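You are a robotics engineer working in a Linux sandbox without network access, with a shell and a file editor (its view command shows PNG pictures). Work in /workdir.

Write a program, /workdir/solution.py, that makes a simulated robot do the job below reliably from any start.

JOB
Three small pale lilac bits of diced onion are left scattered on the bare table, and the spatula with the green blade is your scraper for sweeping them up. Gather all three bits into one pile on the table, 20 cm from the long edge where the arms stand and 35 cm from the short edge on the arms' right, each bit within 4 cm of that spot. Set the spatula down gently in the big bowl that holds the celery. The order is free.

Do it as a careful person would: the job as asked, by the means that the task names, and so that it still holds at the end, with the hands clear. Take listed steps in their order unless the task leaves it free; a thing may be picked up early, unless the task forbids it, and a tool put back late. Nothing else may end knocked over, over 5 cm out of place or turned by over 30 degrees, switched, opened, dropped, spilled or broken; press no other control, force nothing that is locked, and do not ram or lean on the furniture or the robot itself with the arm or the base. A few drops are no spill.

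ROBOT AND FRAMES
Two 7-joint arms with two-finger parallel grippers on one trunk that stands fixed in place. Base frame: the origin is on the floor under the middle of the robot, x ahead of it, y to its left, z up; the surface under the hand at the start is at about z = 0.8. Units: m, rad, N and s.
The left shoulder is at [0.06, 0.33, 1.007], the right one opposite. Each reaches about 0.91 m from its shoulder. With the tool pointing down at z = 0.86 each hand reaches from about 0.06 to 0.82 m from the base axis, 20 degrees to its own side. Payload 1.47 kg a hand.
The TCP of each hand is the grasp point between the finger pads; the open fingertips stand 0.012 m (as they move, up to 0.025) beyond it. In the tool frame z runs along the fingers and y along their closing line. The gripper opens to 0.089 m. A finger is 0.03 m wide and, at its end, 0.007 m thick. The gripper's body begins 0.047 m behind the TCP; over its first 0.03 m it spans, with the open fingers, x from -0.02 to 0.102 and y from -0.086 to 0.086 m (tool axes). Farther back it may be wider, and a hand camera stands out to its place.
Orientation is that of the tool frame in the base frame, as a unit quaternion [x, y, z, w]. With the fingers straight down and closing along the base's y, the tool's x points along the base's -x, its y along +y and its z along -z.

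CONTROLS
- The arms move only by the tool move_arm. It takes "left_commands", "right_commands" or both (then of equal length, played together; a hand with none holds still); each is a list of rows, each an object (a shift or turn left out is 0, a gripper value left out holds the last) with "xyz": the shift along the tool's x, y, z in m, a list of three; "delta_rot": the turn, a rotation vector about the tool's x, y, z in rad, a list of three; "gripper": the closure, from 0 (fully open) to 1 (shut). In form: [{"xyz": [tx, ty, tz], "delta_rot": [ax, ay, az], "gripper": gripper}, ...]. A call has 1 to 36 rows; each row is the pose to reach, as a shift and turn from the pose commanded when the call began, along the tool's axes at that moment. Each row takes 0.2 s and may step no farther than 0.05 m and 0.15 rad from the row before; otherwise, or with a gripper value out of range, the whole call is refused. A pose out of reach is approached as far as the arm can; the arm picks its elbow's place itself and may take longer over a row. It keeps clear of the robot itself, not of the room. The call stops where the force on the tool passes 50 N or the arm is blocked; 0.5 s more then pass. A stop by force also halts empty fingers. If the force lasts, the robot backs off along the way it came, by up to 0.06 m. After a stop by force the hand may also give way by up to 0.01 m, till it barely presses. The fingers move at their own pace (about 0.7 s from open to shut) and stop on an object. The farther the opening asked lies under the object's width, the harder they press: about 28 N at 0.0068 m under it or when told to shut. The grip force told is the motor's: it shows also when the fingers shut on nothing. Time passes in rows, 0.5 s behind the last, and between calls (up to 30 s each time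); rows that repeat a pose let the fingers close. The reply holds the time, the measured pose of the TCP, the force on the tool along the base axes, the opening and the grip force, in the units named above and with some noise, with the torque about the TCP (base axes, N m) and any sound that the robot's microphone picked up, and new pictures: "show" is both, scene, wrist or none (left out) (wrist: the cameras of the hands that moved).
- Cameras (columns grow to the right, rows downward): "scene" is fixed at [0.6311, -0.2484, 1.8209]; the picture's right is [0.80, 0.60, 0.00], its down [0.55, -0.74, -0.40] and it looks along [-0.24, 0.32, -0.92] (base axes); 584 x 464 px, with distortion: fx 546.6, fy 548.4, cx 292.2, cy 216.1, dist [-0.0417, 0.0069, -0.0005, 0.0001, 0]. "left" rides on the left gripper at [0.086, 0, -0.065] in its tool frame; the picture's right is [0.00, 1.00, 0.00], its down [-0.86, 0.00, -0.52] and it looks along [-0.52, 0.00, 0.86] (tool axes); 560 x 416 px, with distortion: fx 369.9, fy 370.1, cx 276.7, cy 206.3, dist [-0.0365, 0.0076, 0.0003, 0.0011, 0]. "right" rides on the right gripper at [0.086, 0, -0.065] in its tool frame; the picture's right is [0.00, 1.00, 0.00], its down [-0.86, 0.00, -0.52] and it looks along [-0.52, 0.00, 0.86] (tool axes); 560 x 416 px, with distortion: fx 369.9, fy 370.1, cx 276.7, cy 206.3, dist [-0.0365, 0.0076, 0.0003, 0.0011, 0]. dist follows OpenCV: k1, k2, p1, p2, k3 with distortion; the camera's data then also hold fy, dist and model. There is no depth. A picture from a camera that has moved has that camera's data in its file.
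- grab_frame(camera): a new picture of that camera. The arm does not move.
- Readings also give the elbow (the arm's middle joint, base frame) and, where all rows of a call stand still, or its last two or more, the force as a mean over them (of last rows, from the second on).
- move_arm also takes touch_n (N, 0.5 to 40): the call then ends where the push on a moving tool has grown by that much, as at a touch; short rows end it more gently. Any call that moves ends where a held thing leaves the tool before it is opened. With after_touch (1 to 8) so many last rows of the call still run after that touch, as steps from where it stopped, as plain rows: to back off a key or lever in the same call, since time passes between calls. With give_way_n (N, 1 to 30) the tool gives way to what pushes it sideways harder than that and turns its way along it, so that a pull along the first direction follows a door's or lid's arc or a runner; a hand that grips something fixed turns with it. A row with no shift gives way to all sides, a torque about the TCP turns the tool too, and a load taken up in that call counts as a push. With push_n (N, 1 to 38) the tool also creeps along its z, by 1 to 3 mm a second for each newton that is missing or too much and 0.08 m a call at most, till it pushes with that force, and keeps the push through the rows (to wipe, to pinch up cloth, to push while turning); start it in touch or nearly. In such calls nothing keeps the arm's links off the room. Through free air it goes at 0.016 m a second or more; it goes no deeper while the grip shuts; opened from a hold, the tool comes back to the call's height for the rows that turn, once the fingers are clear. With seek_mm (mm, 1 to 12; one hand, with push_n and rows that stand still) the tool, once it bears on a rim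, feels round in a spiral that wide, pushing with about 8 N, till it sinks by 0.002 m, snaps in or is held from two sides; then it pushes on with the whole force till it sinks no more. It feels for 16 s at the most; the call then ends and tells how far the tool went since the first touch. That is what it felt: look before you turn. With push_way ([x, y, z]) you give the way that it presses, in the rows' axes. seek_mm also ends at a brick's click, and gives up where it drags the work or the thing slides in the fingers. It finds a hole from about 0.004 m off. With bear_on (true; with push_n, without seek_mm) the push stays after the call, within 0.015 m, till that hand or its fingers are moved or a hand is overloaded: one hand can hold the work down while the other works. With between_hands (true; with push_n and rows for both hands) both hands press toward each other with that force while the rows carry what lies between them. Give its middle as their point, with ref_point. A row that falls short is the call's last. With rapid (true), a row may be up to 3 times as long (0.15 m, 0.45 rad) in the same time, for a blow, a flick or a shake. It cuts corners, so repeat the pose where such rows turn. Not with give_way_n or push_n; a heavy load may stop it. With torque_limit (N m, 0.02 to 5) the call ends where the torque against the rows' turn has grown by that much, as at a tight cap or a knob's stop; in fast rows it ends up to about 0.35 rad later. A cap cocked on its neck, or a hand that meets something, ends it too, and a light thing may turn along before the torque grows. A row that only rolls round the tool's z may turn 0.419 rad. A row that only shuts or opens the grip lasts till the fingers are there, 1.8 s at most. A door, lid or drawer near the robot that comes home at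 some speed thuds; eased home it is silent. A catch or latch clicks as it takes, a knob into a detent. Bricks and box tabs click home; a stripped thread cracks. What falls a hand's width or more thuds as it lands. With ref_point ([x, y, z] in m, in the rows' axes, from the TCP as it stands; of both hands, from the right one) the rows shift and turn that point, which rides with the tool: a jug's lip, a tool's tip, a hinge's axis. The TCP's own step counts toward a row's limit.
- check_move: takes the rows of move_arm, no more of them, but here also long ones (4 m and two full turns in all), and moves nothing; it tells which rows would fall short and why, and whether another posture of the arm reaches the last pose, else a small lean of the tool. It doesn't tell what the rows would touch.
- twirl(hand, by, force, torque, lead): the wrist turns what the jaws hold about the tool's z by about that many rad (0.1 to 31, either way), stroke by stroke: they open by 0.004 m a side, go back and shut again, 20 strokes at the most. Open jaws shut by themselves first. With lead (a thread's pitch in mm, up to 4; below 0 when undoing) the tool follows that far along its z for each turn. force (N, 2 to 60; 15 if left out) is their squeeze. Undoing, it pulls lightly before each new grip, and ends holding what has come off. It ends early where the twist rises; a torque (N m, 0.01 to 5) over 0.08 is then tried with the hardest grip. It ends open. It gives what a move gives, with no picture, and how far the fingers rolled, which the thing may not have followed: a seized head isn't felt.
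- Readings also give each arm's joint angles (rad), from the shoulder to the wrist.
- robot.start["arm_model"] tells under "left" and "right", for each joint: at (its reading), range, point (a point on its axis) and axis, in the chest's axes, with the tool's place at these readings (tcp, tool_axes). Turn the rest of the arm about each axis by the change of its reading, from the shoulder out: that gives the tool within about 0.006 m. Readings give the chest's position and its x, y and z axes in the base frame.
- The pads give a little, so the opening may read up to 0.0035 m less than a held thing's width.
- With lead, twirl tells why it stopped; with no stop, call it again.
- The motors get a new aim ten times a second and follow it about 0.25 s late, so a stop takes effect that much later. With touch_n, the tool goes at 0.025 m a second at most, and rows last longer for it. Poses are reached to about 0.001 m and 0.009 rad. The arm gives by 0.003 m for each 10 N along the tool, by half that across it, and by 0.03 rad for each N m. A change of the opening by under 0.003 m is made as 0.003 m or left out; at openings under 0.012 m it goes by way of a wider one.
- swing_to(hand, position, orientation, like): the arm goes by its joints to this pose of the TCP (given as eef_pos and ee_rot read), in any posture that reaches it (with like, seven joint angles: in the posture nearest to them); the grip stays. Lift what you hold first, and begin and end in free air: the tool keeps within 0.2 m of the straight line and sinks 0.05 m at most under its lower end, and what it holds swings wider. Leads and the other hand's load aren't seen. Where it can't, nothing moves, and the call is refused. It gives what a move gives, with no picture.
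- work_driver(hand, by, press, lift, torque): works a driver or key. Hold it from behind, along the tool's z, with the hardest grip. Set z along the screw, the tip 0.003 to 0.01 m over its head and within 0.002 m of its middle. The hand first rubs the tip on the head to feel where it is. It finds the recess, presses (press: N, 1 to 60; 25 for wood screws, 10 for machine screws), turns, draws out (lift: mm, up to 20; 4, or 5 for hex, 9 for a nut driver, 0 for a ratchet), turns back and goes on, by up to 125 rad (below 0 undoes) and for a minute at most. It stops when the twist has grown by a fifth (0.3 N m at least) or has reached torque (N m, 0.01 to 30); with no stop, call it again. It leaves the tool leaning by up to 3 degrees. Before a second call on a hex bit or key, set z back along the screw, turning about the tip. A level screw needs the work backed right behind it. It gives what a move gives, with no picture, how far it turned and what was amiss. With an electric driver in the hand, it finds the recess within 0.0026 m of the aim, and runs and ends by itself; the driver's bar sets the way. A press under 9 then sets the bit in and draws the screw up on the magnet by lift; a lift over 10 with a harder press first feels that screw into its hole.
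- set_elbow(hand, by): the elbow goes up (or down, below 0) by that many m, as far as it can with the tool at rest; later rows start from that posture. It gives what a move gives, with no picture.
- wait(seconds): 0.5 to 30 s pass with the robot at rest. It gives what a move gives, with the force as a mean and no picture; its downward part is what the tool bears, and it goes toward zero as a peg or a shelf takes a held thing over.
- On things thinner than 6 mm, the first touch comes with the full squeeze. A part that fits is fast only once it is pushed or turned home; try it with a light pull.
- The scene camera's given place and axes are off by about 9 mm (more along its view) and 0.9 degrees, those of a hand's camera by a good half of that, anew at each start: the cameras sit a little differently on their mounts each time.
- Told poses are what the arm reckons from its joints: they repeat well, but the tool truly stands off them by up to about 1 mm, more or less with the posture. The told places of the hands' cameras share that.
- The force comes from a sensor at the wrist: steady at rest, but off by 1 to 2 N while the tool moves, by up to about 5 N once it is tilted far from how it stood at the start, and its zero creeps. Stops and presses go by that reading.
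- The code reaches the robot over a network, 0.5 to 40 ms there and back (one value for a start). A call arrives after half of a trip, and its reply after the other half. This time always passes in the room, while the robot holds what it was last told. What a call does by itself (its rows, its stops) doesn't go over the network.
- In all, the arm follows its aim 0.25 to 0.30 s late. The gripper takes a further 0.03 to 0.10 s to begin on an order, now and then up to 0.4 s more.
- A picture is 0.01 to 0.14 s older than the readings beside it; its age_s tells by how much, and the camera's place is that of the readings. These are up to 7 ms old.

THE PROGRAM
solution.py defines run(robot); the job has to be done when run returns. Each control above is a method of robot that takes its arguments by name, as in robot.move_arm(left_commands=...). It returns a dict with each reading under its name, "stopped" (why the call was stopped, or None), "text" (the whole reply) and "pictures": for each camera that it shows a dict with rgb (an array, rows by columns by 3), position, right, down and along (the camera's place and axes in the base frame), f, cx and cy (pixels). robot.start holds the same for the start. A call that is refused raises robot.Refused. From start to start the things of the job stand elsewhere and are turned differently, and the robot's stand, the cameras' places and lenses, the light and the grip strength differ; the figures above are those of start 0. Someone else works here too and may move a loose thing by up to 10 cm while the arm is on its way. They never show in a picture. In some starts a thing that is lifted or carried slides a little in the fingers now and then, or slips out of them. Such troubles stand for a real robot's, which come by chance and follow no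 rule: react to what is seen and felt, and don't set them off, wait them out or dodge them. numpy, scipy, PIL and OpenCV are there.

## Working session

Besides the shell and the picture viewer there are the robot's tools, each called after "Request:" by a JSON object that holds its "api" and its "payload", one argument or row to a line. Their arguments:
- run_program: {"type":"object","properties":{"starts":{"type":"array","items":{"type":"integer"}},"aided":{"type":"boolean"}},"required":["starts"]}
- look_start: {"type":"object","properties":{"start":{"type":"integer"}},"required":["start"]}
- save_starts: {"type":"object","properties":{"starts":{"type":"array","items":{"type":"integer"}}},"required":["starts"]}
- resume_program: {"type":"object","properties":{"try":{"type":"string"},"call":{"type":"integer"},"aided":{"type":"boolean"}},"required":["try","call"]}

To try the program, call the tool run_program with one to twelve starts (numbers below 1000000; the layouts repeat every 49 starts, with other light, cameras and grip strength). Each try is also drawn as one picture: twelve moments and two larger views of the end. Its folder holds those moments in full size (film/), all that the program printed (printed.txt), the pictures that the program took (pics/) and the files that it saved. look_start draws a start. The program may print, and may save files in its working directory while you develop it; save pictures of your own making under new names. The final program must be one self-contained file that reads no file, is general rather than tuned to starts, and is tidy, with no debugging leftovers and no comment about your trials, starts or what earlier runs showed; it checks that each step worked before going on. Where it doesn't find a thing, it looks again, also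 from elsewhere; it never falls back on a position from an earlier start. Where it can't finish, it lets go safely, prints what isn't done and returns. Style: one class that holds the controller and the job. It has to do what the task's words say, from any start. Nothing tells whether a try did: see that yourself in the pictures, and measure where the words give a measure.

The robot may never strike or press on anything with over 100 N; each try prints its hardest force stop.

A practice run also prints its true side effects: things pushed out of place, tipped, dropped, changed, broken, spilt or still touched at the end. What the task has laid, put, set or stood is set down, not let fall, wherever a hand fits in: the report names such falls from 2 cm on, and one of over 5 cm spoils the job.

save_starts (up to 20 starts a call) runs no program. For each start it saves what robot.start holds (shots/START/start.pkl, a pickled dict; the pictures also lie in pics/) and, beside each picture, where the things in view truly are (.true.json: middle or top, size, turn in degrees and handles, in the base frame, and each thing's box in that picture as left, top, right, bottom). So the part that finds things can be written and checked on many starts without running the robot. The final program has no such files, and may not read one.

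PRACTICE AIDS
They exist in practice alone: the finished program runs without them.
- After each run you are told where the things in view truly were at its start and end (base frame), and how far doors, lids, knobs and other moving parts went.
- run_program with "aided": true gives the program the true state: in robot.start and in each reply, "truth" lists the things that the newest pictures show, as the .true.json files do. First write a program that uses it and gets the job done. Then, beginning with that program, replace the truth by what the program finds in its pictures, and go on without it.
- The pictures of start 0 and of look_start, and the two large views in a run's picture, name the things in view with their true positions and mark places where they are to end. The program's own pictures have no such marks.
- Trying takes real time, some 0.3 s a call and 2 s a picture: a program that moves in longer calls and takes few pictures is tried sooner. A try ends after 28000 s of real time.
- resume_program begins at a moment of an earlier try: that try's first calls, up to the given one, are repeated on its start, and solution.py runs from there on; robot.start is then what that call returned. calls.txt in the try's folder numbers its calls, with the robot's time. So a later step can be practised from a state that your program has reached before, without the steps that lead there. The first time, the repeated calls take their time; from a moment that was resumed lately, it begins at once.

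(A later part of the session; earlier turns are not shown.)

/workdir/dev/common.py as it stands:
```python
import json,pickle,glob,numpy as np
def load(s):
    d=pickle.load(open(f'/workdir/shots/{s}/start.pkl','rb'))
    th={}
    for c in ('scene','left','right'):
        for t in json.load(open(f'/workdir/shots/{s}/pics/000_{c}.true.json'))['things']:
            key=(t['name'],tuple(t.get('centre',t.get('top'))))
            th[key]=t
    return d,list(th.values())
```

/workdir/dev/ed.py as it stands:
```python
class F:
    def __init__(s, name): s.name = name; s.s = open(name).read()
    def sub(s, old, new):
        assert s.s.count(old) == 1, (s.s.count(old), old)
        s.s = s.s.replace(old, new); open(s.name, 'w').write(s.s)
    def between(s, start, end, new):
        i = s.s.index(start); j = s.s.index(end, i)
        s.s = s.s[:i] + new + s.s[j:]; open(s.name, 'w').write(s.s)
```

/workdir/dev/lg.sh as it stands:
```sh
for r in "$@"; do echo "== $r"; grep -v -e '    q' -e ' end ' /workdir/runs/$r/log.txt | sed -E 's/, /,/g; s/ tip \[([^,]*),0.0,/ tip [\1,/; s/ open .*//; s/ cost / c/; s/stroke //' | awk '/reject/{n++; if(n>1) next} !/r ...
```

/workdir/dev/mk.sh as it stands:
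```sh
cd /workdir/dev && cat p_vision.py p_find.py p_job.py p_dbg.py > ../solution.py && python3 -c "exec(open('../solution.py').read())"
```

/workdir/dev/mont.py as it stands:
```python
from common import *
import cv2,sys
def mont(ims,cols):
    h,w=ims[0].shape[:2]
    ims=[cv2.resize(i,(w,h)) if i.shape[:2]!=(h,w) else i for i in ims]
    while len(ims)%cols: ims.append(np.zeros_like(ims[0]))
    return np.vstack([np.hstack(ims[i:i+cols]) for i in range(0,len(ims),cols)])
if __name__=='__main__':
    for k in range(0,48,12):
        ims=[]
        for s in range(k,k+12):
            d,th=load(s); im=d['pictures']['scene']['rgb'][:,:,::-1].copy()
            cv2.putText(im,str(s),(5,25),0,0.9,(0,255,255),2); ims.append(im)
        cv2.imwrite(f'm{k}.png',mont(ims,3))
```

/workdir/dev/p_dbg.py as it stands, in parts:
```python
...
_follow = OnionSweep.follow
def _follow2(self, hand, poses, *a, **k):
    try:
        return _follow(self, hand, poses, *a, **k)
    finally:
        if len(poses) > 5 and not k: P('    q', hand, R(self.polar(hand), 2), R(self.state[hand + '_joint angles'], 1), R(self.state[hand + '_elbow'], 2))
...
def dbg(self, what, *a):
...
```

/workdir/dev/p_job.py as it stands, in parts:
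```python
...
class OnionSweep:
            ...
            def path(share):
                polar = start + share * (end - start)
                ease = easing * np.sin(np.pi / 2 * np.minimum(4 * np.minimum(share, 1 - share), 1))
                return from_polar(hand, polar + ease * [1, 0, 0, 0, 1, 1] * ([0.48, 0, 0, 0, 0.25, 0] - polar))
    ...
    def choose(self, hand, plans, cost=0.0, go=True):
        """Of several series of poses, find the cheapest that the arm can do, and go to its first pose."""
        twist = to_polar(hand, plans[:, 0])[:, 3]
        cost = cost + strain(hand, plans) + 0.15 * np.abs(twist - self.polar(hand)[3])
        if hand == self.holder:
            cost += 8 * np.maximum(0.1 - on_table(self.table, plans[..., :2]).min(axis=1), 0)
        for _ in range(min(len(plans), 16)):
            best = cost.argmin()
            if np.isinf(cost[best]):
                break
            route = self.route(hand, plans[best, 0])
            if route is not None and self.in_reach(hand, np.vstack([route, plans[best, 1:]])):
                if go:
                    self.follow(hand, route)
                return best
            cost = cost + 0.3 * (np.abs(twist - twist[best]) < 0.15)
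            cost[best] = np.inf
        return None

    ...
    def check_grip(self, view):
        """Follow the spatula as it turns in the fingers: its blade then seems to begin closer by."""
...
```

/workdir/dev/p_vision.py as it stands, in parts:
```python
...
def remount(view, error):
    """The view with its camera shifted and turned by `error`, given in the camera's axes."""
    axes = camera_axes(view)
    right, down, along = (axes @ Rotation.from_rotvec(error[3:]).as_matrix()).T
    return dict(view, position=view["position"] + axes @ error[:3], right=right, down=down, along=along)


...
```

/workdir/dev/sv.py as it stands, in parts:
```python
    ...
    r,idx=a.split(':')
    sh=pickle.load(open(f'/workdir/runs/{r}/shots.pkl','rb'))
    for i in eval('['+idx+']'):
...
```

Request:
{"api": "run_program", "payload": {
  "starts": [1,5,8,10,11,12,14,15,18,21]
}}

```text
start 1: the program ran to its end; ended at 204 s after 138 calls; force stops 0; side effects: none; picture: runs/019_start1/film.png
truly, at the start (base frame, m): silicone spatula middle [0.369, 0.173, 0.806], turned -50.0 degrees; onion piece middle [0.449, -0.22, 0.801], turned -20.0 degrees; plank table top [0.72, 0.41, 0.8], turned -90.0 degrees; onion piece middle [0.378, -0.376, 0.801], turned -15.0 degrees; onion piece middle [0.424, -0.269, 0.802], turned 53.0 degrees; enamel bowl middle [0.721, 0.105, 0.849], turned -90.0 degrees
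truly, at the end (base frame, m): silicone spatula middle [0.671, 0.119, 0.869], turned -22.0 degrees; onion piece middle [0.362, -0.152, 0.801], turned -5.0 degrees; plank table top [0.72, 0.41, 0.8], turned -90.0 degrees; onion piece middle [0.359, -0.169, 0.801], turned 26.0 degrees; onion piece middle [0.367, -0.16, 0.802], turned 37.0 degrees; enamel bowl middle [0.721, 0.105, 0.849], turned -90.0 degrees
ok spot [0.361, -0.157] shots 23

start 5: the program ran to its end; ended at 3211 s after 2244 calls; force stops 0; side effects: none; picture: runs/019_start5/film.png
truly, at the start (base frame, m): silicone spatula middle [0.371, 0.129, 0.806], turned 89.0 degrees; onion piece middle [0.249, 0.066, 0.801], turned -55.0 degrees; plank table top [0.72, 0.46, 0.8], turned -90.0 degrees; onion piece middle [0.559, -0.155, 0.801], turned 50.0 degrees; onion piece middle [0.698, -0.025, 0.802], turned -21.0 degrees; enamel bowl middle [0.721, 0.155, 0.849], turned -90.0 degrees; celery stick middle [0.67, 0.155, 0.808], turned -92.0 degrees
truly, at the end (base frame, m): silicone spatula middle [0.444, 0.001, 0.806], turned -180.0 degrees; onion piece middle [0.356, -0.104, 0.801], turned -65.0 degrees; plank table top [0.72, 0.46, 0.8], turned -90.0 degrees; onion piece middle [0.362, -0.114, 0.801], turned 58.0 degrees; onion piece middle [0.633, -0.069, 0.802], turned -22.0 degrees; enamel bowl middle [0.727, 0.158, 0.849], turned -84.0 degrees
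Trouble: the spatula slipped out of the fingers
Trouble: the spatula slipped out of the fingers
Trouble: the spatula slipped out of the fingers
Trouble: the spatula slipped out of the fingers
Trouble: the spatula slipped out of the fingers
Trouble: the spatula slipped out of the fingers
Trouble: the spatula slipped out of the fingers
Trouble: the spatula slipped out of the fingers
Trouble: the spatula slipped out of the fingers
Trouble: the spatula slipped out of the fingers
Not done: not every bit lies at the spot.
Not done: the spatula is not in the bowl.
NOT STOWED spot [0.362, -0.108] shots 322

start 8: the program ran to its end; ended at 671 s after 426 calls; force stops 0; side effects: none; picture: runs/019_start8/film.png
truly, at the start (base frame, m): silicone spatula middle [0.451, 0.273, 0.806], turned 123.0 degrees; onion piece middle [0.249, 0.124, 0.801], turned -11.0 degrees; plank table top [0.72, 0.46, 0.8], turned -90.0 degrees; onion piece middle [0.602, -0.197, 0.802], turned -179.0 degrees; enamel bowl middle [0.721, 0.155, 0.849], turned -90.0 degrees
truly, at the end (base frame, m): silicone spatula middle [0.768, 0.121, 0.874], turned 154.0 degrees; onion piece middle [0.368, -0.116, 0.802], turned -157.0 degrees; enamel bowl middle [0.721, 0.155, 0.849], turned -90.0 degrees
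Trouble: the spatula slipped out of the fingers
ok spot [0.363, -0.107] shots 60

start 10: the program ran to its end; ended at 220 s after 141 calls; force stops 0; side effects: none; picture: runs/019_start10/film.png
truly, at the start (base frame, m): silicone spatula middle [0.527, 0.429, 0.806], turned 104.0 degrees; onion piece middle [0.396, 0.272, 0.801], turned 4.0 degrees; plank table top [0.77, 0.46, 0.8], turned -90.0 degrees; onion piece middle [0.257, -0.227, 0.801], turned 110.0 degrees; onion piece middle [0.594, 0.019, 0.802], turned -162.0 degrees; enamel bowl middle [0.771, 0.155, 0.849], turned -90.0 degrees
truly, at the end (base frame, m): silicone spatula middle [0.82, 0.144, 0.871], turned 175.0 degrees; onion piece middle [0.413, -0.096, 0.801], turned -11.0 degrees; plank table top [0.77, 0.46, 0.8], turned -90.0 degrees; onion piece middle [0.41, -0.11, 0.801], turned 151.0 degrees; onion piece middle [0.422, -0.11, 0.802], turned 163.0 degrees; enamel bowl middle [0.771, 0.155, 0.849], turned -90.0 degrees
ok spot [0.413, -0.108] shots 23

start 11: the program ran to its end; ended at 3314 s after 2186 calls; force stops 0; side effects: none; picture: runs/019_start11/film.png
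truly, at the start (base frame, m): silicone spatula middle [0.345, 0.37, 0.806], turned -173.0 degrees; onion piece middle [0.562, 0.047, 0.801], turned -125.0 degrees; onion piece middle [0.247, -0.152, 0.801], turned 13.0 degrees; onion piece middle [0.326, -0.106, 0.802], turned 12.0 degrees; enamel bowl middle [0.771, 0.155, 0.849], turned -90.0 degrees
truly, at the end (base frame, m): silicone spatula middle [0.534, 0.056, 0.806], turned 102.0 degrees; onion piece middle [0.412, -0.11, 0.801], turned 19.0 degrees; onion piece middle [0.413, -0.101, 0.802], turned 32.0 degrees; enamel bowl middle [0.771, 0.155, 0.849], turned -90.0 degrees
Trouble: the spatula slipped out of the fingers
Trouble: the spatula slipped out of the fingers
Trouble: the spatula slipped out of the fingers
Trouble: the spatula slipped out of the fingers
Trouble: the spatula slipped out of the fingers
Trouble: the spatula slipped out of the fingers
Trouble: the spatula slipped out of the fingers
Trouble: the spatula slipped out of the fingers
Trouble: the spatula slipped out of the fingers
Trouble: the spatula slipped out of the fingers
Not done: the spatula is not in the bowl.
NOT STOWED spot [0.413, -0.106] shots 307

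start 12: the program ran to its end; ended at 444 s after 388 calls; force stops 0; side effects: none; picture: runs/019_start12/film.png
truly, at the start (base frame, m): silicone spatula middle [0.32, 0.35, 0.806], turned -70.0 degrees; onion piece middle [0.492, 0.036, 0.801], turned 70.0 degrees; plank table top [0.72, 0.46, 0.8], turned -90.0 degrees; onion piece middle [0.514, -0.362, 0.801], turned -42.0 degrees; onion piece middle [0.479, -0.254, 0.802], turned 177.0 degrees; enamel bowl middle [0.721, 0.155, 0.849], turned -90.0 degrees
truly, at the end (base frame, m): silicone spatula middle [0.32, 0.35, 0.806], turned -70.0 degrees; plank table top [0.72, 0.46, 0.8], turned -90.0 degrees; onion piece middle [0.514, -0.362, 0.801], turned -42.0 degrees; onion piece middle [0.479, -0.254, 0.802], turned 177.0 degrees; enamel bowl middle [0.721, 0.155, 0.849], turned -90.0 degrees
Trouble: neither hand can reach the spatula
Trouble: neither hand can reach the spatula
Trouble: neither hand can reach the spatula
Trouble: neither hand can reach the spatula
Trouble: neither hand can reach the spatula
Trouble: neither hand can reach the spatula
Trouble: neither hand can reach the spatula
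Trouble: neither hand can reach the spatula
Trouble: neither hand can reach the spatula
Trouble: neither hand can reach the spatula
Not done: not every bit lies at the spot.
Not done: the spatula is not in the bowl.
NOT STOWED spot [0.364, -0.108] shots 101

start 14: the program ran to its end; ended at 505 s after 351 calls; force stops 0; side effects: none; picture: runs/019_start14/film.png
truly, at the start (base frame, m): silicone spatula middle [0.431, 0.05, 0.806], turned -93.0 degrees; onion piece middle [0.579, 0.018, 0.801], turned 73.0 degrees; plank table top [0.77, 0.46, 0.8], turned -90.0 degrees; onion piece middle [0.357, -0.273, 0.801], turned 168.0 degrees; onion piece middle [0.515, 0.001, 0.802], turned 167.0 degrees; enamel bowl middle [0.771, 0.155, 0.849], turned -90.0 degrees
truly, at the end (base frame, m): silicone spatula middle [0.828, 0.146, 0.874], turned 174.0 degrees; onion piece middle [0.419, -0.106, 0.801], turned 115.0 degrees; plank table top [0.77, 0.46, 0.8], turned -90.0 degrees; onion piece middle [0.406, -0.122, 0.801], turned 180.0 degrees; onion piece middle [0.424, -0.121, 0.802], turned 177.0 degrees; enamel bowl middle [0.771, 0.155, 0.849], turned -90.0 degrees
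Trouble: the spatula slipped out of the fingers
Trouble: the left hand did not get there: stopped in row 1 (left hand): the held thing left the tool; the commanded pose is now the measured one
Trouble: the spatula slipped out of the fingers
ok spot [0.413, -0.106] shots 58

start 15: the program ran to its end; ended at 503 s after 315 calls; force stops 0; side effects: none; picture: runs/019_start15/film.png
truly, at the start (base frame, m): silicone spatula middle [0.335, 0.349, 0.806], turned -94.0 degrees; onion piece middle [0.39, 0.203, 0.801], turned -152.0 degrees; plank table top [0.77, 0.51, 0.8], turned -90.0 degrees; onion piece middle [0.321, -0.295, 0.801], turned -17.0 degrees; onion piece middle [0.588, -0.224, 0.802], turned -138.0 degrees; enamel bowl middle [0.771, 0.205, 0.849], turned -90.0 degrees
truly, at the end (base frame, m): silicone spatula middle [0.824, 0.195, 0.872], turned 173.0 degrees; plank table top [0.77, 0.51, 0.8], turned -90.0 degrees; onion piece middle [0.408, -0.052, 0.801], turned 25.0 degrees; onion piece middle [0.42, -0.064, 0.802], turned -85.0 degrees; enamel bowl middle [0.771, 0.205, 0.849], turned -90.0 degrees
Trouble: the spatula slipped out of the fingers
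ok spot [0.415, -0.057] shots 46

start 18: the program ran to its end; ended at 6521 s after 4433 calls; force stops 0; side effects: none; picture: runs/019_start18/film.png
truly, at the start (base frame, m): silicone spatula middle [0.384, 0.344, 0.806], turned -23.0 degrees; onion piece middle [0.413, 0.192, 0.801], turned 104.0 degrees; onion piece middle [0.471, -0.268, 0.802], turned -152.0 degrees; enamel bowl middle [0.721, 0.105, 0.849], turned -90.0 degrees
truly, at the end (base frame, m): silicone spatula middle [0.381, -0.06, 0.806], turned -180.0 degrees; onion piece middle [0.413, 0.192, 0.801], turned 104.0 degrees; onion piece middle [0.239, -0.185, 0.801], turned 11.0 degrees; onion piece middle [0.471, -0.268, 0.802], turned -152.0 degrees; enamel bowl middle [0.721, 0.105, 0.849], turned -90.0 degrees
Trouble: the left hand did not get there: stopped in row 14 (right hand): the arm was blocked (upper arm on something outside); the commanded pose is now the measured one
Trouble: the work is not getting on
Trouble: the work is not getting on
Trouble: the work is not getting on
Trouble: the left hand did not get there: out of reach
Trouble: the work is not getting on
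Trouble: the work is not getting on
Trouble: the work is not getting on
Trouble: the work is not getting on
Trouble: the work is not getting on
Not done: not every bit lies at the spot.
Not done: the spatula is not in the bowl.
NOT STOWED spot [0.364, -0.157] shots 500

start 21: the program ran to its end; ended at 994 s after 625 calls; force stops 0; side effects: none; picture: runs/019_start21/film.png
truly, at the start (base frame, m): silicone spatula middle [0.384, 0.062, 0.806], turned 116.0 degrees; onion piece middle [0.326, 0.215, 0.801], turned 37.0 degrees; plank table top [0.72, 0.51, 0.8], turned -90.0 degrees; onion piece middle [0.518, -0.322, 0.801], turned 51.0 degrees; onion piece middle [0.48, -0.257, 0.802], turned 107.0 degrees; enamel bowl middle [0.721, 0.205, 0.849], turned -90.0 degrees
truly, at the end (base frame, m): silicone spatula middle [0.698, 0.26, 0.87], turned -46.0 degrees; plank table top [0.72, 0.51, 0.8], turned -90.0 degrees; onion piece middle [0.357, -0.072, 0.801], turned 56.0 degrees; onion piece middle [0.352, -0.066, 0.802], turned 61.0 degrees; enamel bowl middle [0.721, 0.205, 0.849], turned -90.0 degrees
Trouble: the work is not getting on
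ok spot [0.362, -0.057] shots 80
```

```bash
cd /workdir/dev && sh lg.sh 019_start5 | cut -c1-200 | head -70
```

```text
== 019_start5
t39 stock corner [0.162,-0.458] -0.0 bowl [0.723,0.155] spat ([0.372,0.155],89,1.82) [([0.559,-0.155],132),([0.25,0.066],116),([0.699,-0.025],171)]
t58 hover right 0.133 ([0.372,0.155],89,1.51)
t75 closed 0.0163 0.133 0.0225 False
  [t79 neck 0.0175]t94 right [0.559,-0.154] len 0.22 rel 0 slope 37 c0.5 True err 0.0019
  [t109 neck 0.0115]t109 RES pull 48 len 0.22 miss 0.000 True
t109 reseat 0.176
t131 hover right 0.133 ([0.524,-0.066],339,1.32)
t142 closed 0.0163 0.133 0.0205 False
  [t150 neck 0.016]t161 right [0.249,0.067] len 0.22 rel 0 slope 43 c0.2 True err -0.0069
  [t176 neck 0.0155]t176 RES pull 48 len 0.22 miss 0.000 True
t176 handover
t212 hover left 0.133 ([0.436,0.022],100,1.38)
t222 closed 0.0163 0.133 0.0165 False
  [t227 neck 0.0225]t234 left [0.701,-0.026] len 0.12 rel -180 slope 67 c3.5 True err 0.0082
t234 reseat -0.096
t256 hover left 0.133 ([0.486,-0.136],220,1.21)
t266 closed 0.0163 0.133 0.02 False
  [t275 neck 0.0265]t280 left [0.701,-0.025] len 0.12 rel -180 slope 67 c3.8 True err 0.0136
t281 reseat -0.104
t307 hover left 0.133 ([0.48,-0.139],220,1.44)
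t317 closed 0.0163 0.133 0.0175 False
  [t326 neck 0.026]t333 left [0.701,-0.025] len 0.11 rel 179 slope 76 c4.5 True err 0.0090
t334 reseat -0.136
t355 hover left 0.133 ([0.481,-0.137],219,1.46)
t366 closed 0.0163 0.133 0.018 False
  [t375 neck 0.0255]t381 left [0.701,-0.025] len 0.11 rel -180 slope 68 c4.0 True err 0.0092
t383 reseat -0.12
t405 hover left 0.133 ([0.481,-0.136],220,1.44)
t415 closed 0.0163 0.133 0.0175 False
  [t424 neck 0.022]t431 left [0.701,-0.024] len 0.13 rel -180 slope 59 c1.8 True err 0.0108
t433 reseat -0.072
t458 hover left 0.133 ([0.446,0.001],180,1.61)
t468 closed 0.0163 0.133 0.017 False
t471 trouble 35 the spatula slipped out of the fingers
t516 stock corner [0.162,-0.458] -0.0 bowl [0.729,0.157] spat ([0.476,0.001],185,1.88) [([0.359,-0.108],239),([0.699,-0.025],189)]
t528 hover left 0.133 ([0.478,0.001],186,1.48)
t538 closed 0.0163 0.133 0.017 False
  [t543 neck 0.026]t549 left [0.701,-0.026] len 0.11 rel -180 slope 77 c4.4 True err 0.0069
  [t559 neck 0.022]t559 RES push 73 len 0.11 miss 0.028 True
t564 left [0.636,-0.068] len 0.15 rel -180 slope 52 c1.3 True err 0.0158
t565 reseat -0.08
t594 hover left 0.133 ([0.417,-0.21],180,1.44)
t605 closed 0.0163 0.133 0.0175 False
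  [t613 neck 0.025]t624 left [0.636,-0.069] len 0.15 rel -180 slope 54 c1.2 True err 0.0153
t624 reseat -0.12
t645 hover left 0.133 ([0.416,0.001],180,1.51)
t656 closed 0.0163 0.133 0.0165 False
t664 left [0.636,-0.069] len 0.15 rel -180 slope 55 c1.2 True err 0.0166
t665 reseat -0.136
t690 hover left 0.133 ([0.415,-0.21],179,1.51)
t701 closed 0.0163 0.133 0.0175 False
  [t712 neck 0.0235]t722 left [0.636,-0.069] len 0.15 rel -180 slope 53 c1.3 True err 0.0130
t723 reseat -0.096
t744 hover left 0.133 ([0.415,-0.001],180,1.49)
t755 closed 0.0163 0.133 0.018 False
  [t758 neck 0.0225]t762 left [0.636,-0.069] len 0.15 rel -180 slope 52 c1.3 True err 0.0171
t763 reseat -0.072
t786 hover left 0.133 ([0.416,0.0],179,1.46)
t797 closed 0.0163 0.133 0.017 False
  [t800 neck 0.0245]t807 left [0.636,-0.069] len 0.15 rel -180 slope 54 c1.3 True err 0.0117
t809 reseat -0.12
t830 hover left 0.133 ([0.416,0.0],180,1.41)
t840 closed 0.0163 0.133 0.0175 False
  [t843 neck 0.025]t849 left [0.636,-0.069] len 0.15 rel -180 slope 54 c1.3 True err 0.0126
t850 reseat -0.12
t872 hover left 0.133 ([0.414,-0.002],180,1.48)
t882 closed 0.0163 0.133 0.017 False
t890 left [0.636,-0.069] len 0.15 rel -180 slope 55 c1.3 True err 0.0132
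t891 reseat -0.128
```

```bash
cd /workdir/dev && sh lg.sh 019_start11 | cut -c1-200 | head -50;  sh lg.sh 019_start12 | cut -c1-250 | head -6
```

```text
== 019_start11
t38 stock corner [0.213,-0.456] -0.0 bowl [0.77,0.155] spat ([0.319,0.368],187,1.92) [([0.247,-0.151],142),([0.326,-0.105],201),([0.562,0.048],104)]
t48 hover left 0.133 ([0.318,0.368],187,1.83)
t59 closed 0.0164 0.133 0.0195 False
  [t64 neck 0.007]t64 reseat 0.2
t84 hover left 0.133 ([0.448,-0.021],160,1.5)
t95 closed 0.0164 0.133 0.022 False
t102 left [0.326,-0.105] len 0.11 rel 0 slope 48 c0.2 True err 0.0067
  [t112 neck 0.0065]t112 RES pull 62 len 0.11 miss 0.008 True
t112 reseat 0.248
t135 hover left 0.133 ([0.387,-0.219],200,1.28)
t146 closed 0.0164 0.133 0.0215 False
  [t149 neck 0.008]t149 reseat 0.216
t170 hover left 0.133 ([0.423,-0.226],220,1.62)
t180 closed 0.0 0.133 None False
t181 missed 0.0024
t184 hover left 0.133 ([0.344,-0.217],221,1.77)
t186 hover left 0.133 ([0.344,-0.217],221,1.28)
t196 closed 0.0164 0.133 0.0205 False
t206 left [0.248,-0.151] len 0.19 rel 0 slope 36 c0.7 True err 0.0016
  [t219 neck 0.0085]t219 RES pull 47 len 0.19 miss 0.001 True
t219 reseat 0.192
t239 hover left 0.133 ([0.387,-0.219],200,1.27)
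t249 closed 0.0164 0.133 0.022 False
  [t257 neck 0.0105]t257 reseat 0.184
t277 hover left 0.133 ([0.518,0.138],39,1.28)
t289 closed 0.0164 0.133 0.02 False
t298 left [0.561,0.049] len 0.23 rel 0 slope 55 c0.0 True err -0.0029
  [t313 neck 0.009]t313 RES pull 65 len 0.23 miss 0.000 True
t313 reseat 0.176
t333 hover left 0.133 ([0.541,-0.098],60,1.36)
t343 closed 0.0164 0.133 0.021 False
  [t353 neck 0.0085]t353 rim [0.002 0.   ] 0.4436
t353 reseat 0.2
t376 hover left 0.133 ([0.524,0.083],100,1.33)
t386 closed 0.0164 0.133 0.0215 False
  [t395 neck 0.007]t395 rim [-0.002  0.   ] 0.4463
t395 reseat 0.232
t421 hover left 0.133 ([0.525,0.084],100,1.35)
t431 closed 0.0164 0.133 0.02 False
t434 trouble 39 the spatula slipped out of the fingers
t475 stock corner [0.213,-0.456] -0.0 bowl [0.772,0.157] spat ([0.516,0.066],101,1.74) [([0.417,-0.104],467)]
t483 hover left 0.133 ([0.516,0.065],101,1.36)
t493 closed 0.0164 0.133 0.021 False
  [t502 neck 0.0095]t502 rim [-0.002 -0.002] 0.4341
t502 reseat 0.184
t524 hover left 0.133 ([0.524,0.084],100,1.36)
t535 closed 0.0164 0.133 0.021 False
t539 trouble 54 the spatula slipped out of the fingers
t580 stock corner [0.213,-0.456] -0.0 bowl [0.772,0.157] spat ([0.534,0.093],113,1.91) [([0.417,-0.104],469)]
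== 019_start12
t38 stock corner [0.164,-0.458] -0.0 bowl [0.721,0.154] spat ([0.327,0.325],290,1.7) [([0.479,-0.253],170),([0.514,-0.362],125),([0.492,0.035],126)]
t50 trouble 10 neither hand can reach the spatula
t84 stock corner [0.164,-0.458] -0.0 bowl [0.721,0.155] spat ([0.328,0.325],290,1.7) [([0.479,-0.253],175),([0.514,-0.362],127),([0.492,0.035],129)]
t92 trouble 20 neither hand can reach the spatula
t128 stock corner [0.164,-0.458] -0.0 bowl [0.721,0.154] spat ([0.328,0.325],290,1.7) [([0.479,-0.253],174),([0.514,-0.362],127),([0.492,0.035],133)]
```

```bash
cd /workdir/dev && sh lg.sh 019_start18 | cut -c1-220 | head -30;  sh lg.sh 019_start21 | cut -c1-200 | head -24
```

```text
== 019_start18
t39 stock corner [0.164,-0.507] -0.0 bowl [0.721,0.104] spat ([0.408,0.333],336,1.75) [([0.24,-0.185],122),([0.472,-0.267],171),([0.413,0.192],133)]
t50 hover left 0.133 ([0.408,0.332],336,1.87)
t67 closed 0.0165 0.133 0.02 False
  [t75 neck 0.0125]  reject left [0.56,-1.07,0.13,1.28,0.51,0.0] row 5 (row 5: the arm would meet the robot's body; short by 0.027 m and 0.07 rad; another posture of the arm reaches the l
t87 trouble 13 the left hand did not get there: stopped in row 14 (right hand): the arm was blocked (upper arm on something outside); the commanded pose is now the measur
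t146 stock corner [0.164,-0.507] -0.0 bowl [0.722,0.103] spat ([0.432,-0.058],-1,1.92) [([0.24,-0.185],124),([0.472,-0.267],168),([0.413,0.192],137)]
t156 hover left 0.133 ([0.431,-0.058],-1,1.26)
t167 closed 0.0165 0.133 0.018 False
  [t175 neck 0.0115]t184 left [0.24,-0.184] len 0.15 rel 0 slope 30 c0.7 True err -0.0113
t185 reseat 0.104
t205 hover left 0.133 ([0.358,-0.061],180,1.56)
t215 closed 0.0165 0.133 0.021 False
  [t219 neck 0.0135]t228 left [0.24,-0.184] len 0.15 rel 0 slope 29 c0.7 True err -0.0113
t229 reseat 0.12
t249 hover left 0.133 ([0.353,-0.06],180,1.56)
t259 closed 0.0165 0.133 0.02 False
  [t262 neck 0.0125]t272 left [0.24,-0.184] len 0.15 rel 0 slope 29 c0.7 False err -0.0121
t273 reseat 0.12
t293 hover left 0.133 ([0.355,-0.06],180,1.55)
t303 closed 0.0165 0.133 0.0205 False
  [t306 neck 0.013]t315 left [0.24,-0.184] len 0.15 rel 0 slope 29 c0.7 False err -0.0115
t316 reseat 0.12
t336 hover left 0.133 ([0.356,-0.059],180,1.56)
t346 closed 0.0165 0.133 0.021 False
  [t349 neck 0.014]t359 left [0.24,-0.184] len 0.15 rel 0 slope 29 c0.7 True err -0.0111
t360 reseat 0.112
t380 hover left 0.133 ([0.354,-0.059],180,1.53)
t390 closed 0.0165 0.133 0.02 False
  [t393 neck 0.013]t402 left [0.239,-0.184] len 0.15 rel 0 slope 29 c0.7 False err -0.0121
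== 019_start21
t39 stock corner [0.162,-0.407] -0.0 bowl [0.722,0.204] spat ([0.373,0.086],115,1.79) [([0.48,-0.257],178),([0.517,-0.322],125),([0.326,0.215],125)]
t60 hover right 0.133 ([0.375,0.085],116,1.33)
t70 closed 0.0163 0.133 0.02 False
  [t80 neck 0.0285]t86 right [0.48,-0.257] len 0.25 rel 0 slope 62 c0.0 True err 0.0093
t87 reseat -0.136
t109 hover right 0.133 ([0.542,-0.172],300,1.3)
t121 closed 0.0163 0.133 0.02 False
  [t125 neck 0.029]t131 right [0.479,-0.256] len 0.25 rel 0 slope 63 c0.0 True err 0.0095
t132 reseat -0.144
t154 hover right 0.133 ([0.542,-0.171],300,1.31)
t165 closed 0.0163 0.133 0.02 False
t175 right [0.478,-0.254] len 0.25 rel 0 slope 63 c0.0 True err 0.0121
t176 reseat -0.144
t198 hover right 0.133 ([0.543,-0.171],300,1.31)
t210 closed 0.0163 0.133 0.0195 False
  [t214 neck 0.0285]t220 right [0.477,-0.253] len 0.25 rel 0 slope 63 c0.0 True err 0.0117
t220 reseat -0.144
t243 hover right 0.133 ([0.542,-0.171],300,1.31)
t254 closed 0.0163 0.133 0.0195 False
t264 right [0.476,-0.252] len 0.25 rel 0 slope 63 c0.0 True err 0.0127
t265 reseat -0.144
t287 hover right 0.133 ([0.542,-0.173],299,1.27)
t298 closed 0.0163 0.133 0.0205 False
```

```bash
cd /workdir/dev && cat > v2.py <<'EOF'
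import sys,pickle,cv2,numpy as np
from mont import mont
ims=[]
for a in sys.argv[2:]:
    r,idx=a.split(':')
    sh=pickle.load(open(f'/workdir/runs/{r}/shots.pkl','rb'))
    for i in eval('['+idx+']'):
        tag,c,p,l=sh[i]
        im=p['rgb'][200:,150:410,::-1].copy(); im=cv2.resize(im,None,fx=1.4,fy=1.4,interpolation=cv2.INTER_CUBIC); cv2.putText(im,f'{r[4:]} {i} {c} {float(tag):.0f}',(5,20),0,0.6,(0,255,255),1); ims.append(im)
m=mont(ims,int(sys.argv[1])); k=min(1,1500/m.shape[1])
cv2.imwrite('v.png',cv2.resize(m,None,fx=k,fy=k,interpolation=cv2.INTER_AREA))
EOF
python3 v2.py 4 019_start21:11,12,14,15 019_start18:11,12 019_start11:11,12 019_start5:19,20,22,23
```

```text
(no output)
```

View /workdir/dev/v.png

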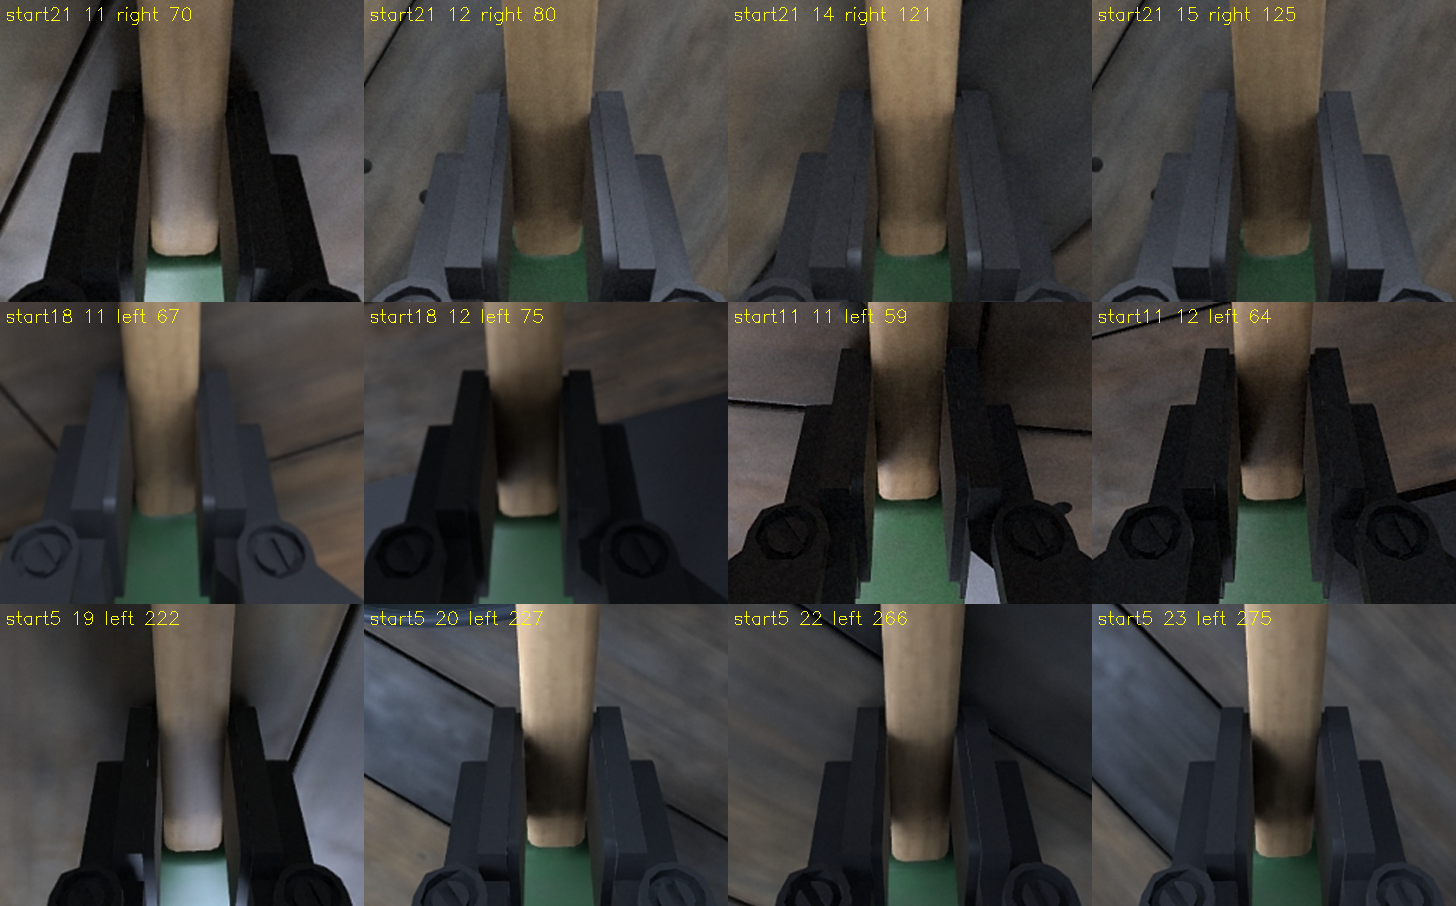

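```bash
cd /workdir/dev && python3 - <<'EOF'
from ed import F
f = F('p_job.py')
f.sub('''        if hand == self.holder:
            self.check_grip(view)
        return remount(view, self.mount[hand]) if self.mount else view
''', '''        if self.mount:
            view = remount(view, self.mount[hand])
        if hand == self.holder:
            self.check_grip(view)
        return view
''')
d = F('p_dbg.py')
d.sub('''def _follow2(self, hand, poses, *a, **k):
''', '''def _follow2(self, hand, poses, *a, **k):
    if self.state['clock'] > 1100:
        dbg(self, 'done'); raise SystemExit('TOO LONG')
''')
EOF
sh mk.sh; for r in 5 11 14 15 8; do echo $r picks $(grep -c closed ../runs/019_start$r/log.txt) slips $(grep -c trouble ../runs/019_start$r/log.txt); done; head -24 ../runs/019_start18/log.txt | cut -c1-330; sed -n 1,12p ../runs/019_start12/log.txt | cut -c1-250; grep -n "" ../runs/019_start18/calls.txt | sed -n 52,70p | cut -c1-200
```

```text
5 picks 61 slips 10
11 picks 72 slips 10
14 picks 7 slips 3
15 picks 7 slips 1
8 picks 11 slips 1
    q left [0.36, 1.36, 0.38, -1.86, 0.3, 0.0] [0.1, -0.8, -0.9, 1.9, -0.3, 1.7, -1.2] [-0.12, 0.38, 1.24]
    q right [0.26, 0.42, 0.36, 1.15, 0.49, -0.0] [0.8, -0.7, -0.2, 2.3, 0.3, 1.3, -1.0] [-0.04, -0.45, 1.26]
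    q right [0.38, -0.08, 0.36, 1.64, 0.49, 0.01] [0.8, -0.4, -0.7, 1.9, 0.2, 1.5, -1.4] [0.02, -0.41, 1.29]
    q right [0.59, 0.15, 0.36, 1.42, 0.49, -0.0] [0.5, 0.6, -0.7, 0.9, 0.9, 1.7, -1.5] [0.24, -0.26, 1.24]
    q right [0.55, -0.35, 0.36, 1.93, 0.49, -0.0] [0.2, 0.4, -0.9, 1.1, 0.8, 2.0, -2.0] [0.22, -0.34, 1.26]
    q right [0.48, -0.65, 0.36, 2.22, 0.49, 0.0] [0.3, 0.1, -1.0, 1.5, 0.5, 1.9, -2.2] [0.13, -0.36, 1.3]
    q right [0.3, -0.76, 0.36, 2.33, 0.48, 0.0] [0.2, -0.7, -0.6, 2.0, 0.1, 1.9, -1.8] [-0.09, -0.38, 1.26]
    q right [0.36, -1.36, 0.38, 1.86, 0.3, 0.0] [-0.2, -0.6, -0.8, 1.9, -0.1, 1.6, -1.4] [-0.08, -0.34, 1.27]
    q left [0.36, -0.08, 0.36, -1.49, 0.49, -0.01] [0.8, -0.5, -0.5, 2.0, 0.2, 1.4, -1.3] [0.02, 0.41, 1.29]
    q left [0.6, -0.01, 0.36, -1.56, 0.49, -0.0] [0.3, 0.7, -0.7, 0.8, 0.9, 1.9, -1.6] [0.27, 0.3, 1.22]
    q left [0.56, 0.47, 0.36, -2.04, 0.49, 0.01] [0.0, 0.5, -0.9, 1.0, 0.8, 2.0, -2.1] [0.23, 0.36, 1.25]
    q left [0.31, 0.67, 0.36, -2.24, 0.49, 0.0] [0.2, -0.7, -0.6, 2.1, 0.1, 1.8, -1.7] [-0.09, 0.4, 1.26]
t39 stock corner [0.164, -0.507] -0.0 bowl [0.721, 0.104] spat ([0.408, 0.333], 336, 1.75) [([0.24, -0.185], 122), ([0.472, -0.267], 171), ([0.413, 0.192], 133)]
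    q left [0.5, 0.32, 0.12, -2.42, 0.58, -0.01] [0.5, 0.3, -0.9, 2.0, 0.5, 1.5, -2.7] [0.18, 0.31, 1.28]
t50 hover left 0.133 ([0.408, 0.332], 336, 1.87)
    q left [0.33, 0.04, 0.11, 2.69, 0.0, -0.0] [1.8, 1.1, -1.9, 2.6, 1.0, 1.4, 1.9] [0.06, 0.07, 1.15]
t67 closed 0.0165 0.133 0.02 False
    q left [0.37, -1.25, 0.26, 0.99, 0.35, 0.0] [2.9, 1.0, -2.1, 2.2, 0.7, 1.3, 0.3] [-0.16, 0.23, 1.18]
t75 neck 0.0125 droop 0.12 open 0.0165
  reject left [0.56, -1.07, 0.13, 1.28, 0.51, 0.0] row 5 (row 5: the arm would meet the robot's body; short by 0.027 m and 0.07 rad; another posture of the arm reaches the l
  reject left [0.56, -1.13, 0.13, 1.34, 0.61, 0.0] row 5 (row 5: the arm would meet the robot's body; short by 0.025 m and 0.087 rad; another posture of the arm reaches the 
  reject left [0.56, -1.07, 0.13, 1.28, 0.51, 0.0] row 5 (row 5: the arm would meet the robot's body; short by 0.027 m and 0.07 rad; another posture of the arm reaches the l
  reject left [0.54, -1.26, 0.11, 1.12, 0.84, 0.0] row 5 (row 5: the arm would meet the robot's body; short by 0.011 m and 0.035 rad; another posture of the arm reaches the 
  reject left [0.56, -1.13, 0.13, 1.34, 0.61, 0.0] row 5 (row 5: the arm would meet the robot's body; short by 0.026 m and 0.087 rad; another posture of the arm reaches the 
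    q left [0.36, 1.36, 0.38, -1.86, 0.3, -0.0] [0.0, -0.7, -0.8, 1.9, -0.3, 1.7, -1.3] [-0.11, 0.37, 1.25]
    q right [0.26, 0.42, 0.36, 1.15, 0.49, -0.0] [0.8, -0.7, -0.2, 2.3, 0.3, 1.3, -1.0] [-0.04, -0.45, 1.26]
    q right [0.38, -0.08, 0.36, 1.65, 0.49, 0.0] [0.8, -0.4, -0.7, 1.9, 0.2, 1.5, -1.4] [0.02, -0.41, 1.29]
    q right [0.59, 0.15, 0.36, 1.42, 0.49, -0.0] [0.5, 0.6, -0.7, 0.9, 0.9, 1.7, -1.5] [0.24, -0.26, 1.24]
    q right [0.55, -0.35, 0.36, 1.93, 0.49, -0.0] [0.2, 0.5, -0.9, 1.1, 0.8, 2.0, -2.0] [0.22, -0.34, 1.25]
    q right [0.48, -0.65, 0.36, 2.22, 0.49, 0.0] [0.2, 0.1, -1.0, 1.5, 0.5, 1.9, -2.2] [0.13, -0.36, 1.3]
    q right [0.3, -0.77, 0.36, 2.34, 0.49, -0.0] [0.2, -0.7, -0.6, 2.0, 0.1, 1.9, -1.8] [-0.09, -0.39, 1.26]
    q right [0.36, -1.36, 0.38, 1.86, 0.3, -0.0] [-0.2, -0.6, -0.8, 1.9, -0.1, 1.6, -1.4] [-0.08, -0.34, 1.27]
    q left [0.36, -0.08, 0.36, -1.49, 0.49, 0.0] [0.7, -0.4, -0.5, 2.0, 0.3, 1.4, -1.3] [0.01, 0.4, 1.29]
    q left [0.6, -0.01, 0.36, -1.55, 0.48, -0.0] [0.3, 0.6, -0.6, 0.7, 0.9, 1.9, -1.6] [0.27, 0.3, 1.21]
    q left [0.56, 0.47, 0.36, -2.04, 0.49, -0.0] [-0.0, 0.5, -0.7, 1.0, 0.7, 2.0, -2.1] [0.22, 0.37, 1.25]
    q left [0.31, 0.68, 0.36, -2.25, 0.49, 0.01] [0.2, -0.7, -0.5, 2.0, 0.2, 1.8, -1.8] [-0.08, 0.38, 1.26]
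52:52 68.2 s check_move
53:53 68.2 s check_move
54:54 71.4 s move_arm
55:55 74.6 s move_arm
56:56 74.6 s grab_frame
57:57 74.8 s check_move
58:58 74.9 s check_move
59:59 74.9 s check_move
60:60 74.9 s check_move
61:61 75.0 s check_move
62:62 75.0 s check_move
63:63 75.1 s check_move
64:64 75.1 s check_move
65:65 75.1 s check_move
66:66 75.2 s check_move
67:67 79.4 s move_arm
68:68 83.3 s move_arm
69:69 86.7 s move_arm
70:70 86.7 s check_move
```

Request:
{"api": "look_start", "payload": {
  "start": 12
}}

```text
clock: 0.0
left_eef_pos: [0.3615, 0.1507, 1.1432]
left_ee_rot: [0.0, 1.0, 0.0, 0.0]
left_contact_force: [0.0, 0.0, 0.0]
left_wrist_torque: [0.0, 0.0, 0.0]
left_opening: 0.0888
left_grasp_force: 0.1
left_joint angles: [1.093, -0.44, -0.403, 1.916, -0.168, 1.634, -2.428]
left_elbow: [0.041, 0.4121, 1.2931]
right_eef_pos: [0.3552, -0.1649, 1.1844]
right_ee_rot: [0.0, 1.0, 0.0, 0.0]
right_contact_force: [0.0, 0.0, 0.0]
right_wrist_torque: [0.0, 0.0, 0.0]
right_opening: 0.0888
right_grasp_force: 0.1
right_joint angles: [1.227, -0.464, -0.482, 1.787, -0.213, 1.766, -2.395]
right_elbow: [0.0533, -0.423, 1.29]
chest position: [-0.0002, 0.0, 1.0071]
chest axes: [[1.0, -0.0002, 0.0], [0.0002, 1.0, 0.0], [0.0, 0.0, 1.0]]
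pictures: runs/020_start12/pics/000_scene.png, runs/020_start12/pics/000_right.png, runs/020_start12/pics/000_left.png
```

View /workdir/runs/020_start12/pics/000_scene.png

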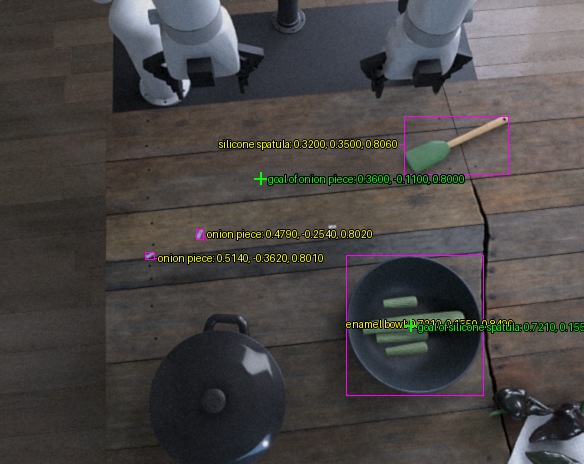

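```bash
cd /workdir/dev && cat t3.py; ls; python3 -c "
import pickle
s=pickle.load(open('/workdir/shots/12/start.pkl','rb')) if __import__('os').path.exists('/workdir/shots/12/start.pkl') else None
import pprint; pprint.pprint(s['arm_model'],width=200,compact=True)"
```

```text
import pickle,time
exec(open('p_vision.py').read()); exec(open('p_find.py').read())
D=pickle.load(open('cal.pkl','rb'))
for s,(V,th) in D.items():
    T=np.array([t for t in th if 'table' in t['name']][0]['top'][:2])-[0.56,0.92]
    t0=time.time(); a=plank_angle(V[2:]); n=edge_offset(V[2:],a,(0.06,0.42),(-0.38,0.4)); r=edge_offset(V[2:],a+np.pi/2,(-0.75,-0.25),(-T[0]-0.45,-T[0]-0.03))
    o=f'{s} ang {np.degrees(a):.1f} near {n and round(n-T[0],3)} right {r and round(r-T[1],3)} '
    S=[t for t in th if 'spat' in t['name']][0]; y=np.radians(S['yaw']); nk=np.array(S['centre'][:2])+0.027*unit(y)
    B=[t for t in th if 'enamel' in t['name']][0]
    bits=np.array([t['centre'][:2] for t in th if 'onion p' in t['name'] and t['size'][0]>0.015])
    sp=[];bw=[];fp=[];miss=[]
    for k,v in enumerate(V):
        f=find_spatula(v)
        if f: d=f['neck']-nk; sp.append((k,round(f['score'],2),round(d@unit(y)*1e3),round(d@unit(y+np.pi/2)*1e3),round(np.degrees(wrap(f['angle']-y)))))
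        f=find_bowl(v)
        if f: bw.append((k,round(f['score'],2),((f['xy']-B['centre'][:2])*1e3).round().astype(int).tolist()))
        F=find_bits(v)
        for f in F:
            if np.linalg.norm(bits-f['xy'],axis=1).min()>0.006: fp.append((k,f['xy'].round(2).tolist(),round(f['area']*1e6)))
        for b in bits:
            if sees(v,b)[0] and not any(np.linalg.norm(f['xy']-b)<0.006 for f in F): miss.append((k,b.tolist()))
    print((o+f'S{sp} B{bw} FP{fp} miss{miss}').replace('np.float64','').replace('np.float32','').replace(', ',','),'%.0fs'%(time.time()-t0))
base.py
cal.pkl
cam.py
common.py
data.py
e1.py
e2.py
e3.py
e4.py
e5.py
ed.py
k1.py
kin.py
lg.sh
log.txt
m0.png
m12.png
m24.png
m36.png
mk.sh
mont.py
p_dbg.py
p_find.py
p_job.py
p_job_v1.py
p_vision.py
showshots.py
sv.py
t1.py
t10.py
t2.py
t3.py
t4.py
t5.py
t6.py
t7.py
t8.py
t9.py
v.png
v2.py
{'left': {'at': [1.09293, -0.44035, -0.40317, 1.91707, -0.1679, 1.63328, -2.4274],
          'axis': [[0.0, 0.0, -1.0], [0.888, 0.4599, 0.0], [0.196, -0.3785, -0.9046], [0.6536, 0.7382, -0.1673], [-0.7542, 0.6537, -0.0619], [0.655, 0.7556, -0.0004], [0.0007, 0.0, 1.0]],
          'point': [[0.06, 0.33, 0.0], [0.06, 0.33, 0.0], [0.0026, 0.4409, 0.265], [0.0409, 0.4116, 0.2856], [0.3042, 0.2006, 0.3831], [0.3042, 0.2006, 0.3831], [0.3615, 0.1508, 0.286]],
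          'range': [[-3.05433, 3.05433], [-2.02458, 2.05949], [-3.05433, 3.05433], [-0.05236, 3.15905], [-3.05433, 3.05433], [-1.65806, 3.10669], [-3.05433, 3.05433]],
          'slides': [False, False, False, False, False, False, False],
          'tcp': [0.3614, 0.1508, 0.1362],
          'tool_axes': [[-1.0, 0.0001, 0.0007], [0.0001, 1.0, 0.0], [-0.0007, 0.0, -1.0]]},
 'right': {'at': [1.22732, -0.46496, -0.48223, 1.78739, -0.21345, 1.76715, -2.39442],
           'axis': [[0.0, 0.0, 1.0], [-0.9416, 0.3368, 0.0], [-0.151, -0.4222, 0.8938], [-0.6946, 0.6887, 0.208], [0.7194, 0.6664, 0.1959], [-0.6796, 0.7336, 0.0003], [0.0005, 0.0008, -1.0]],
           'point': [[0.06, -0.33, 0.0], [0.06, -0.33, 0.0], [0.0157, -0.4537, 0.2619], [0.0527, -0.4228, 0.2827], [0.2993, -0.2167, 0.4241], [0.2993, -0.2167, 0.4241], [0.3551, -0.1649, 0.3272]],
           'range': [[-3.05433, 3.05433], [-2.02458, 2.05949], [-3.05433, 3.05433], [-0.05236, 3.15905], [-3.05433, 3.05433], [-1.65806, 3.10669], [-3.05433, 3.05433]],
           'slides': [False, False, False, False, False, False, False],
           'tcp': [0.3552, -0.1648, 0.1774],
           'tool_axes': [[-1.0, -0.0001, -0.0005], [-0.0001, 1.0, 0.0008], [0.0005, 0.0008, -1.0]]}}
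```

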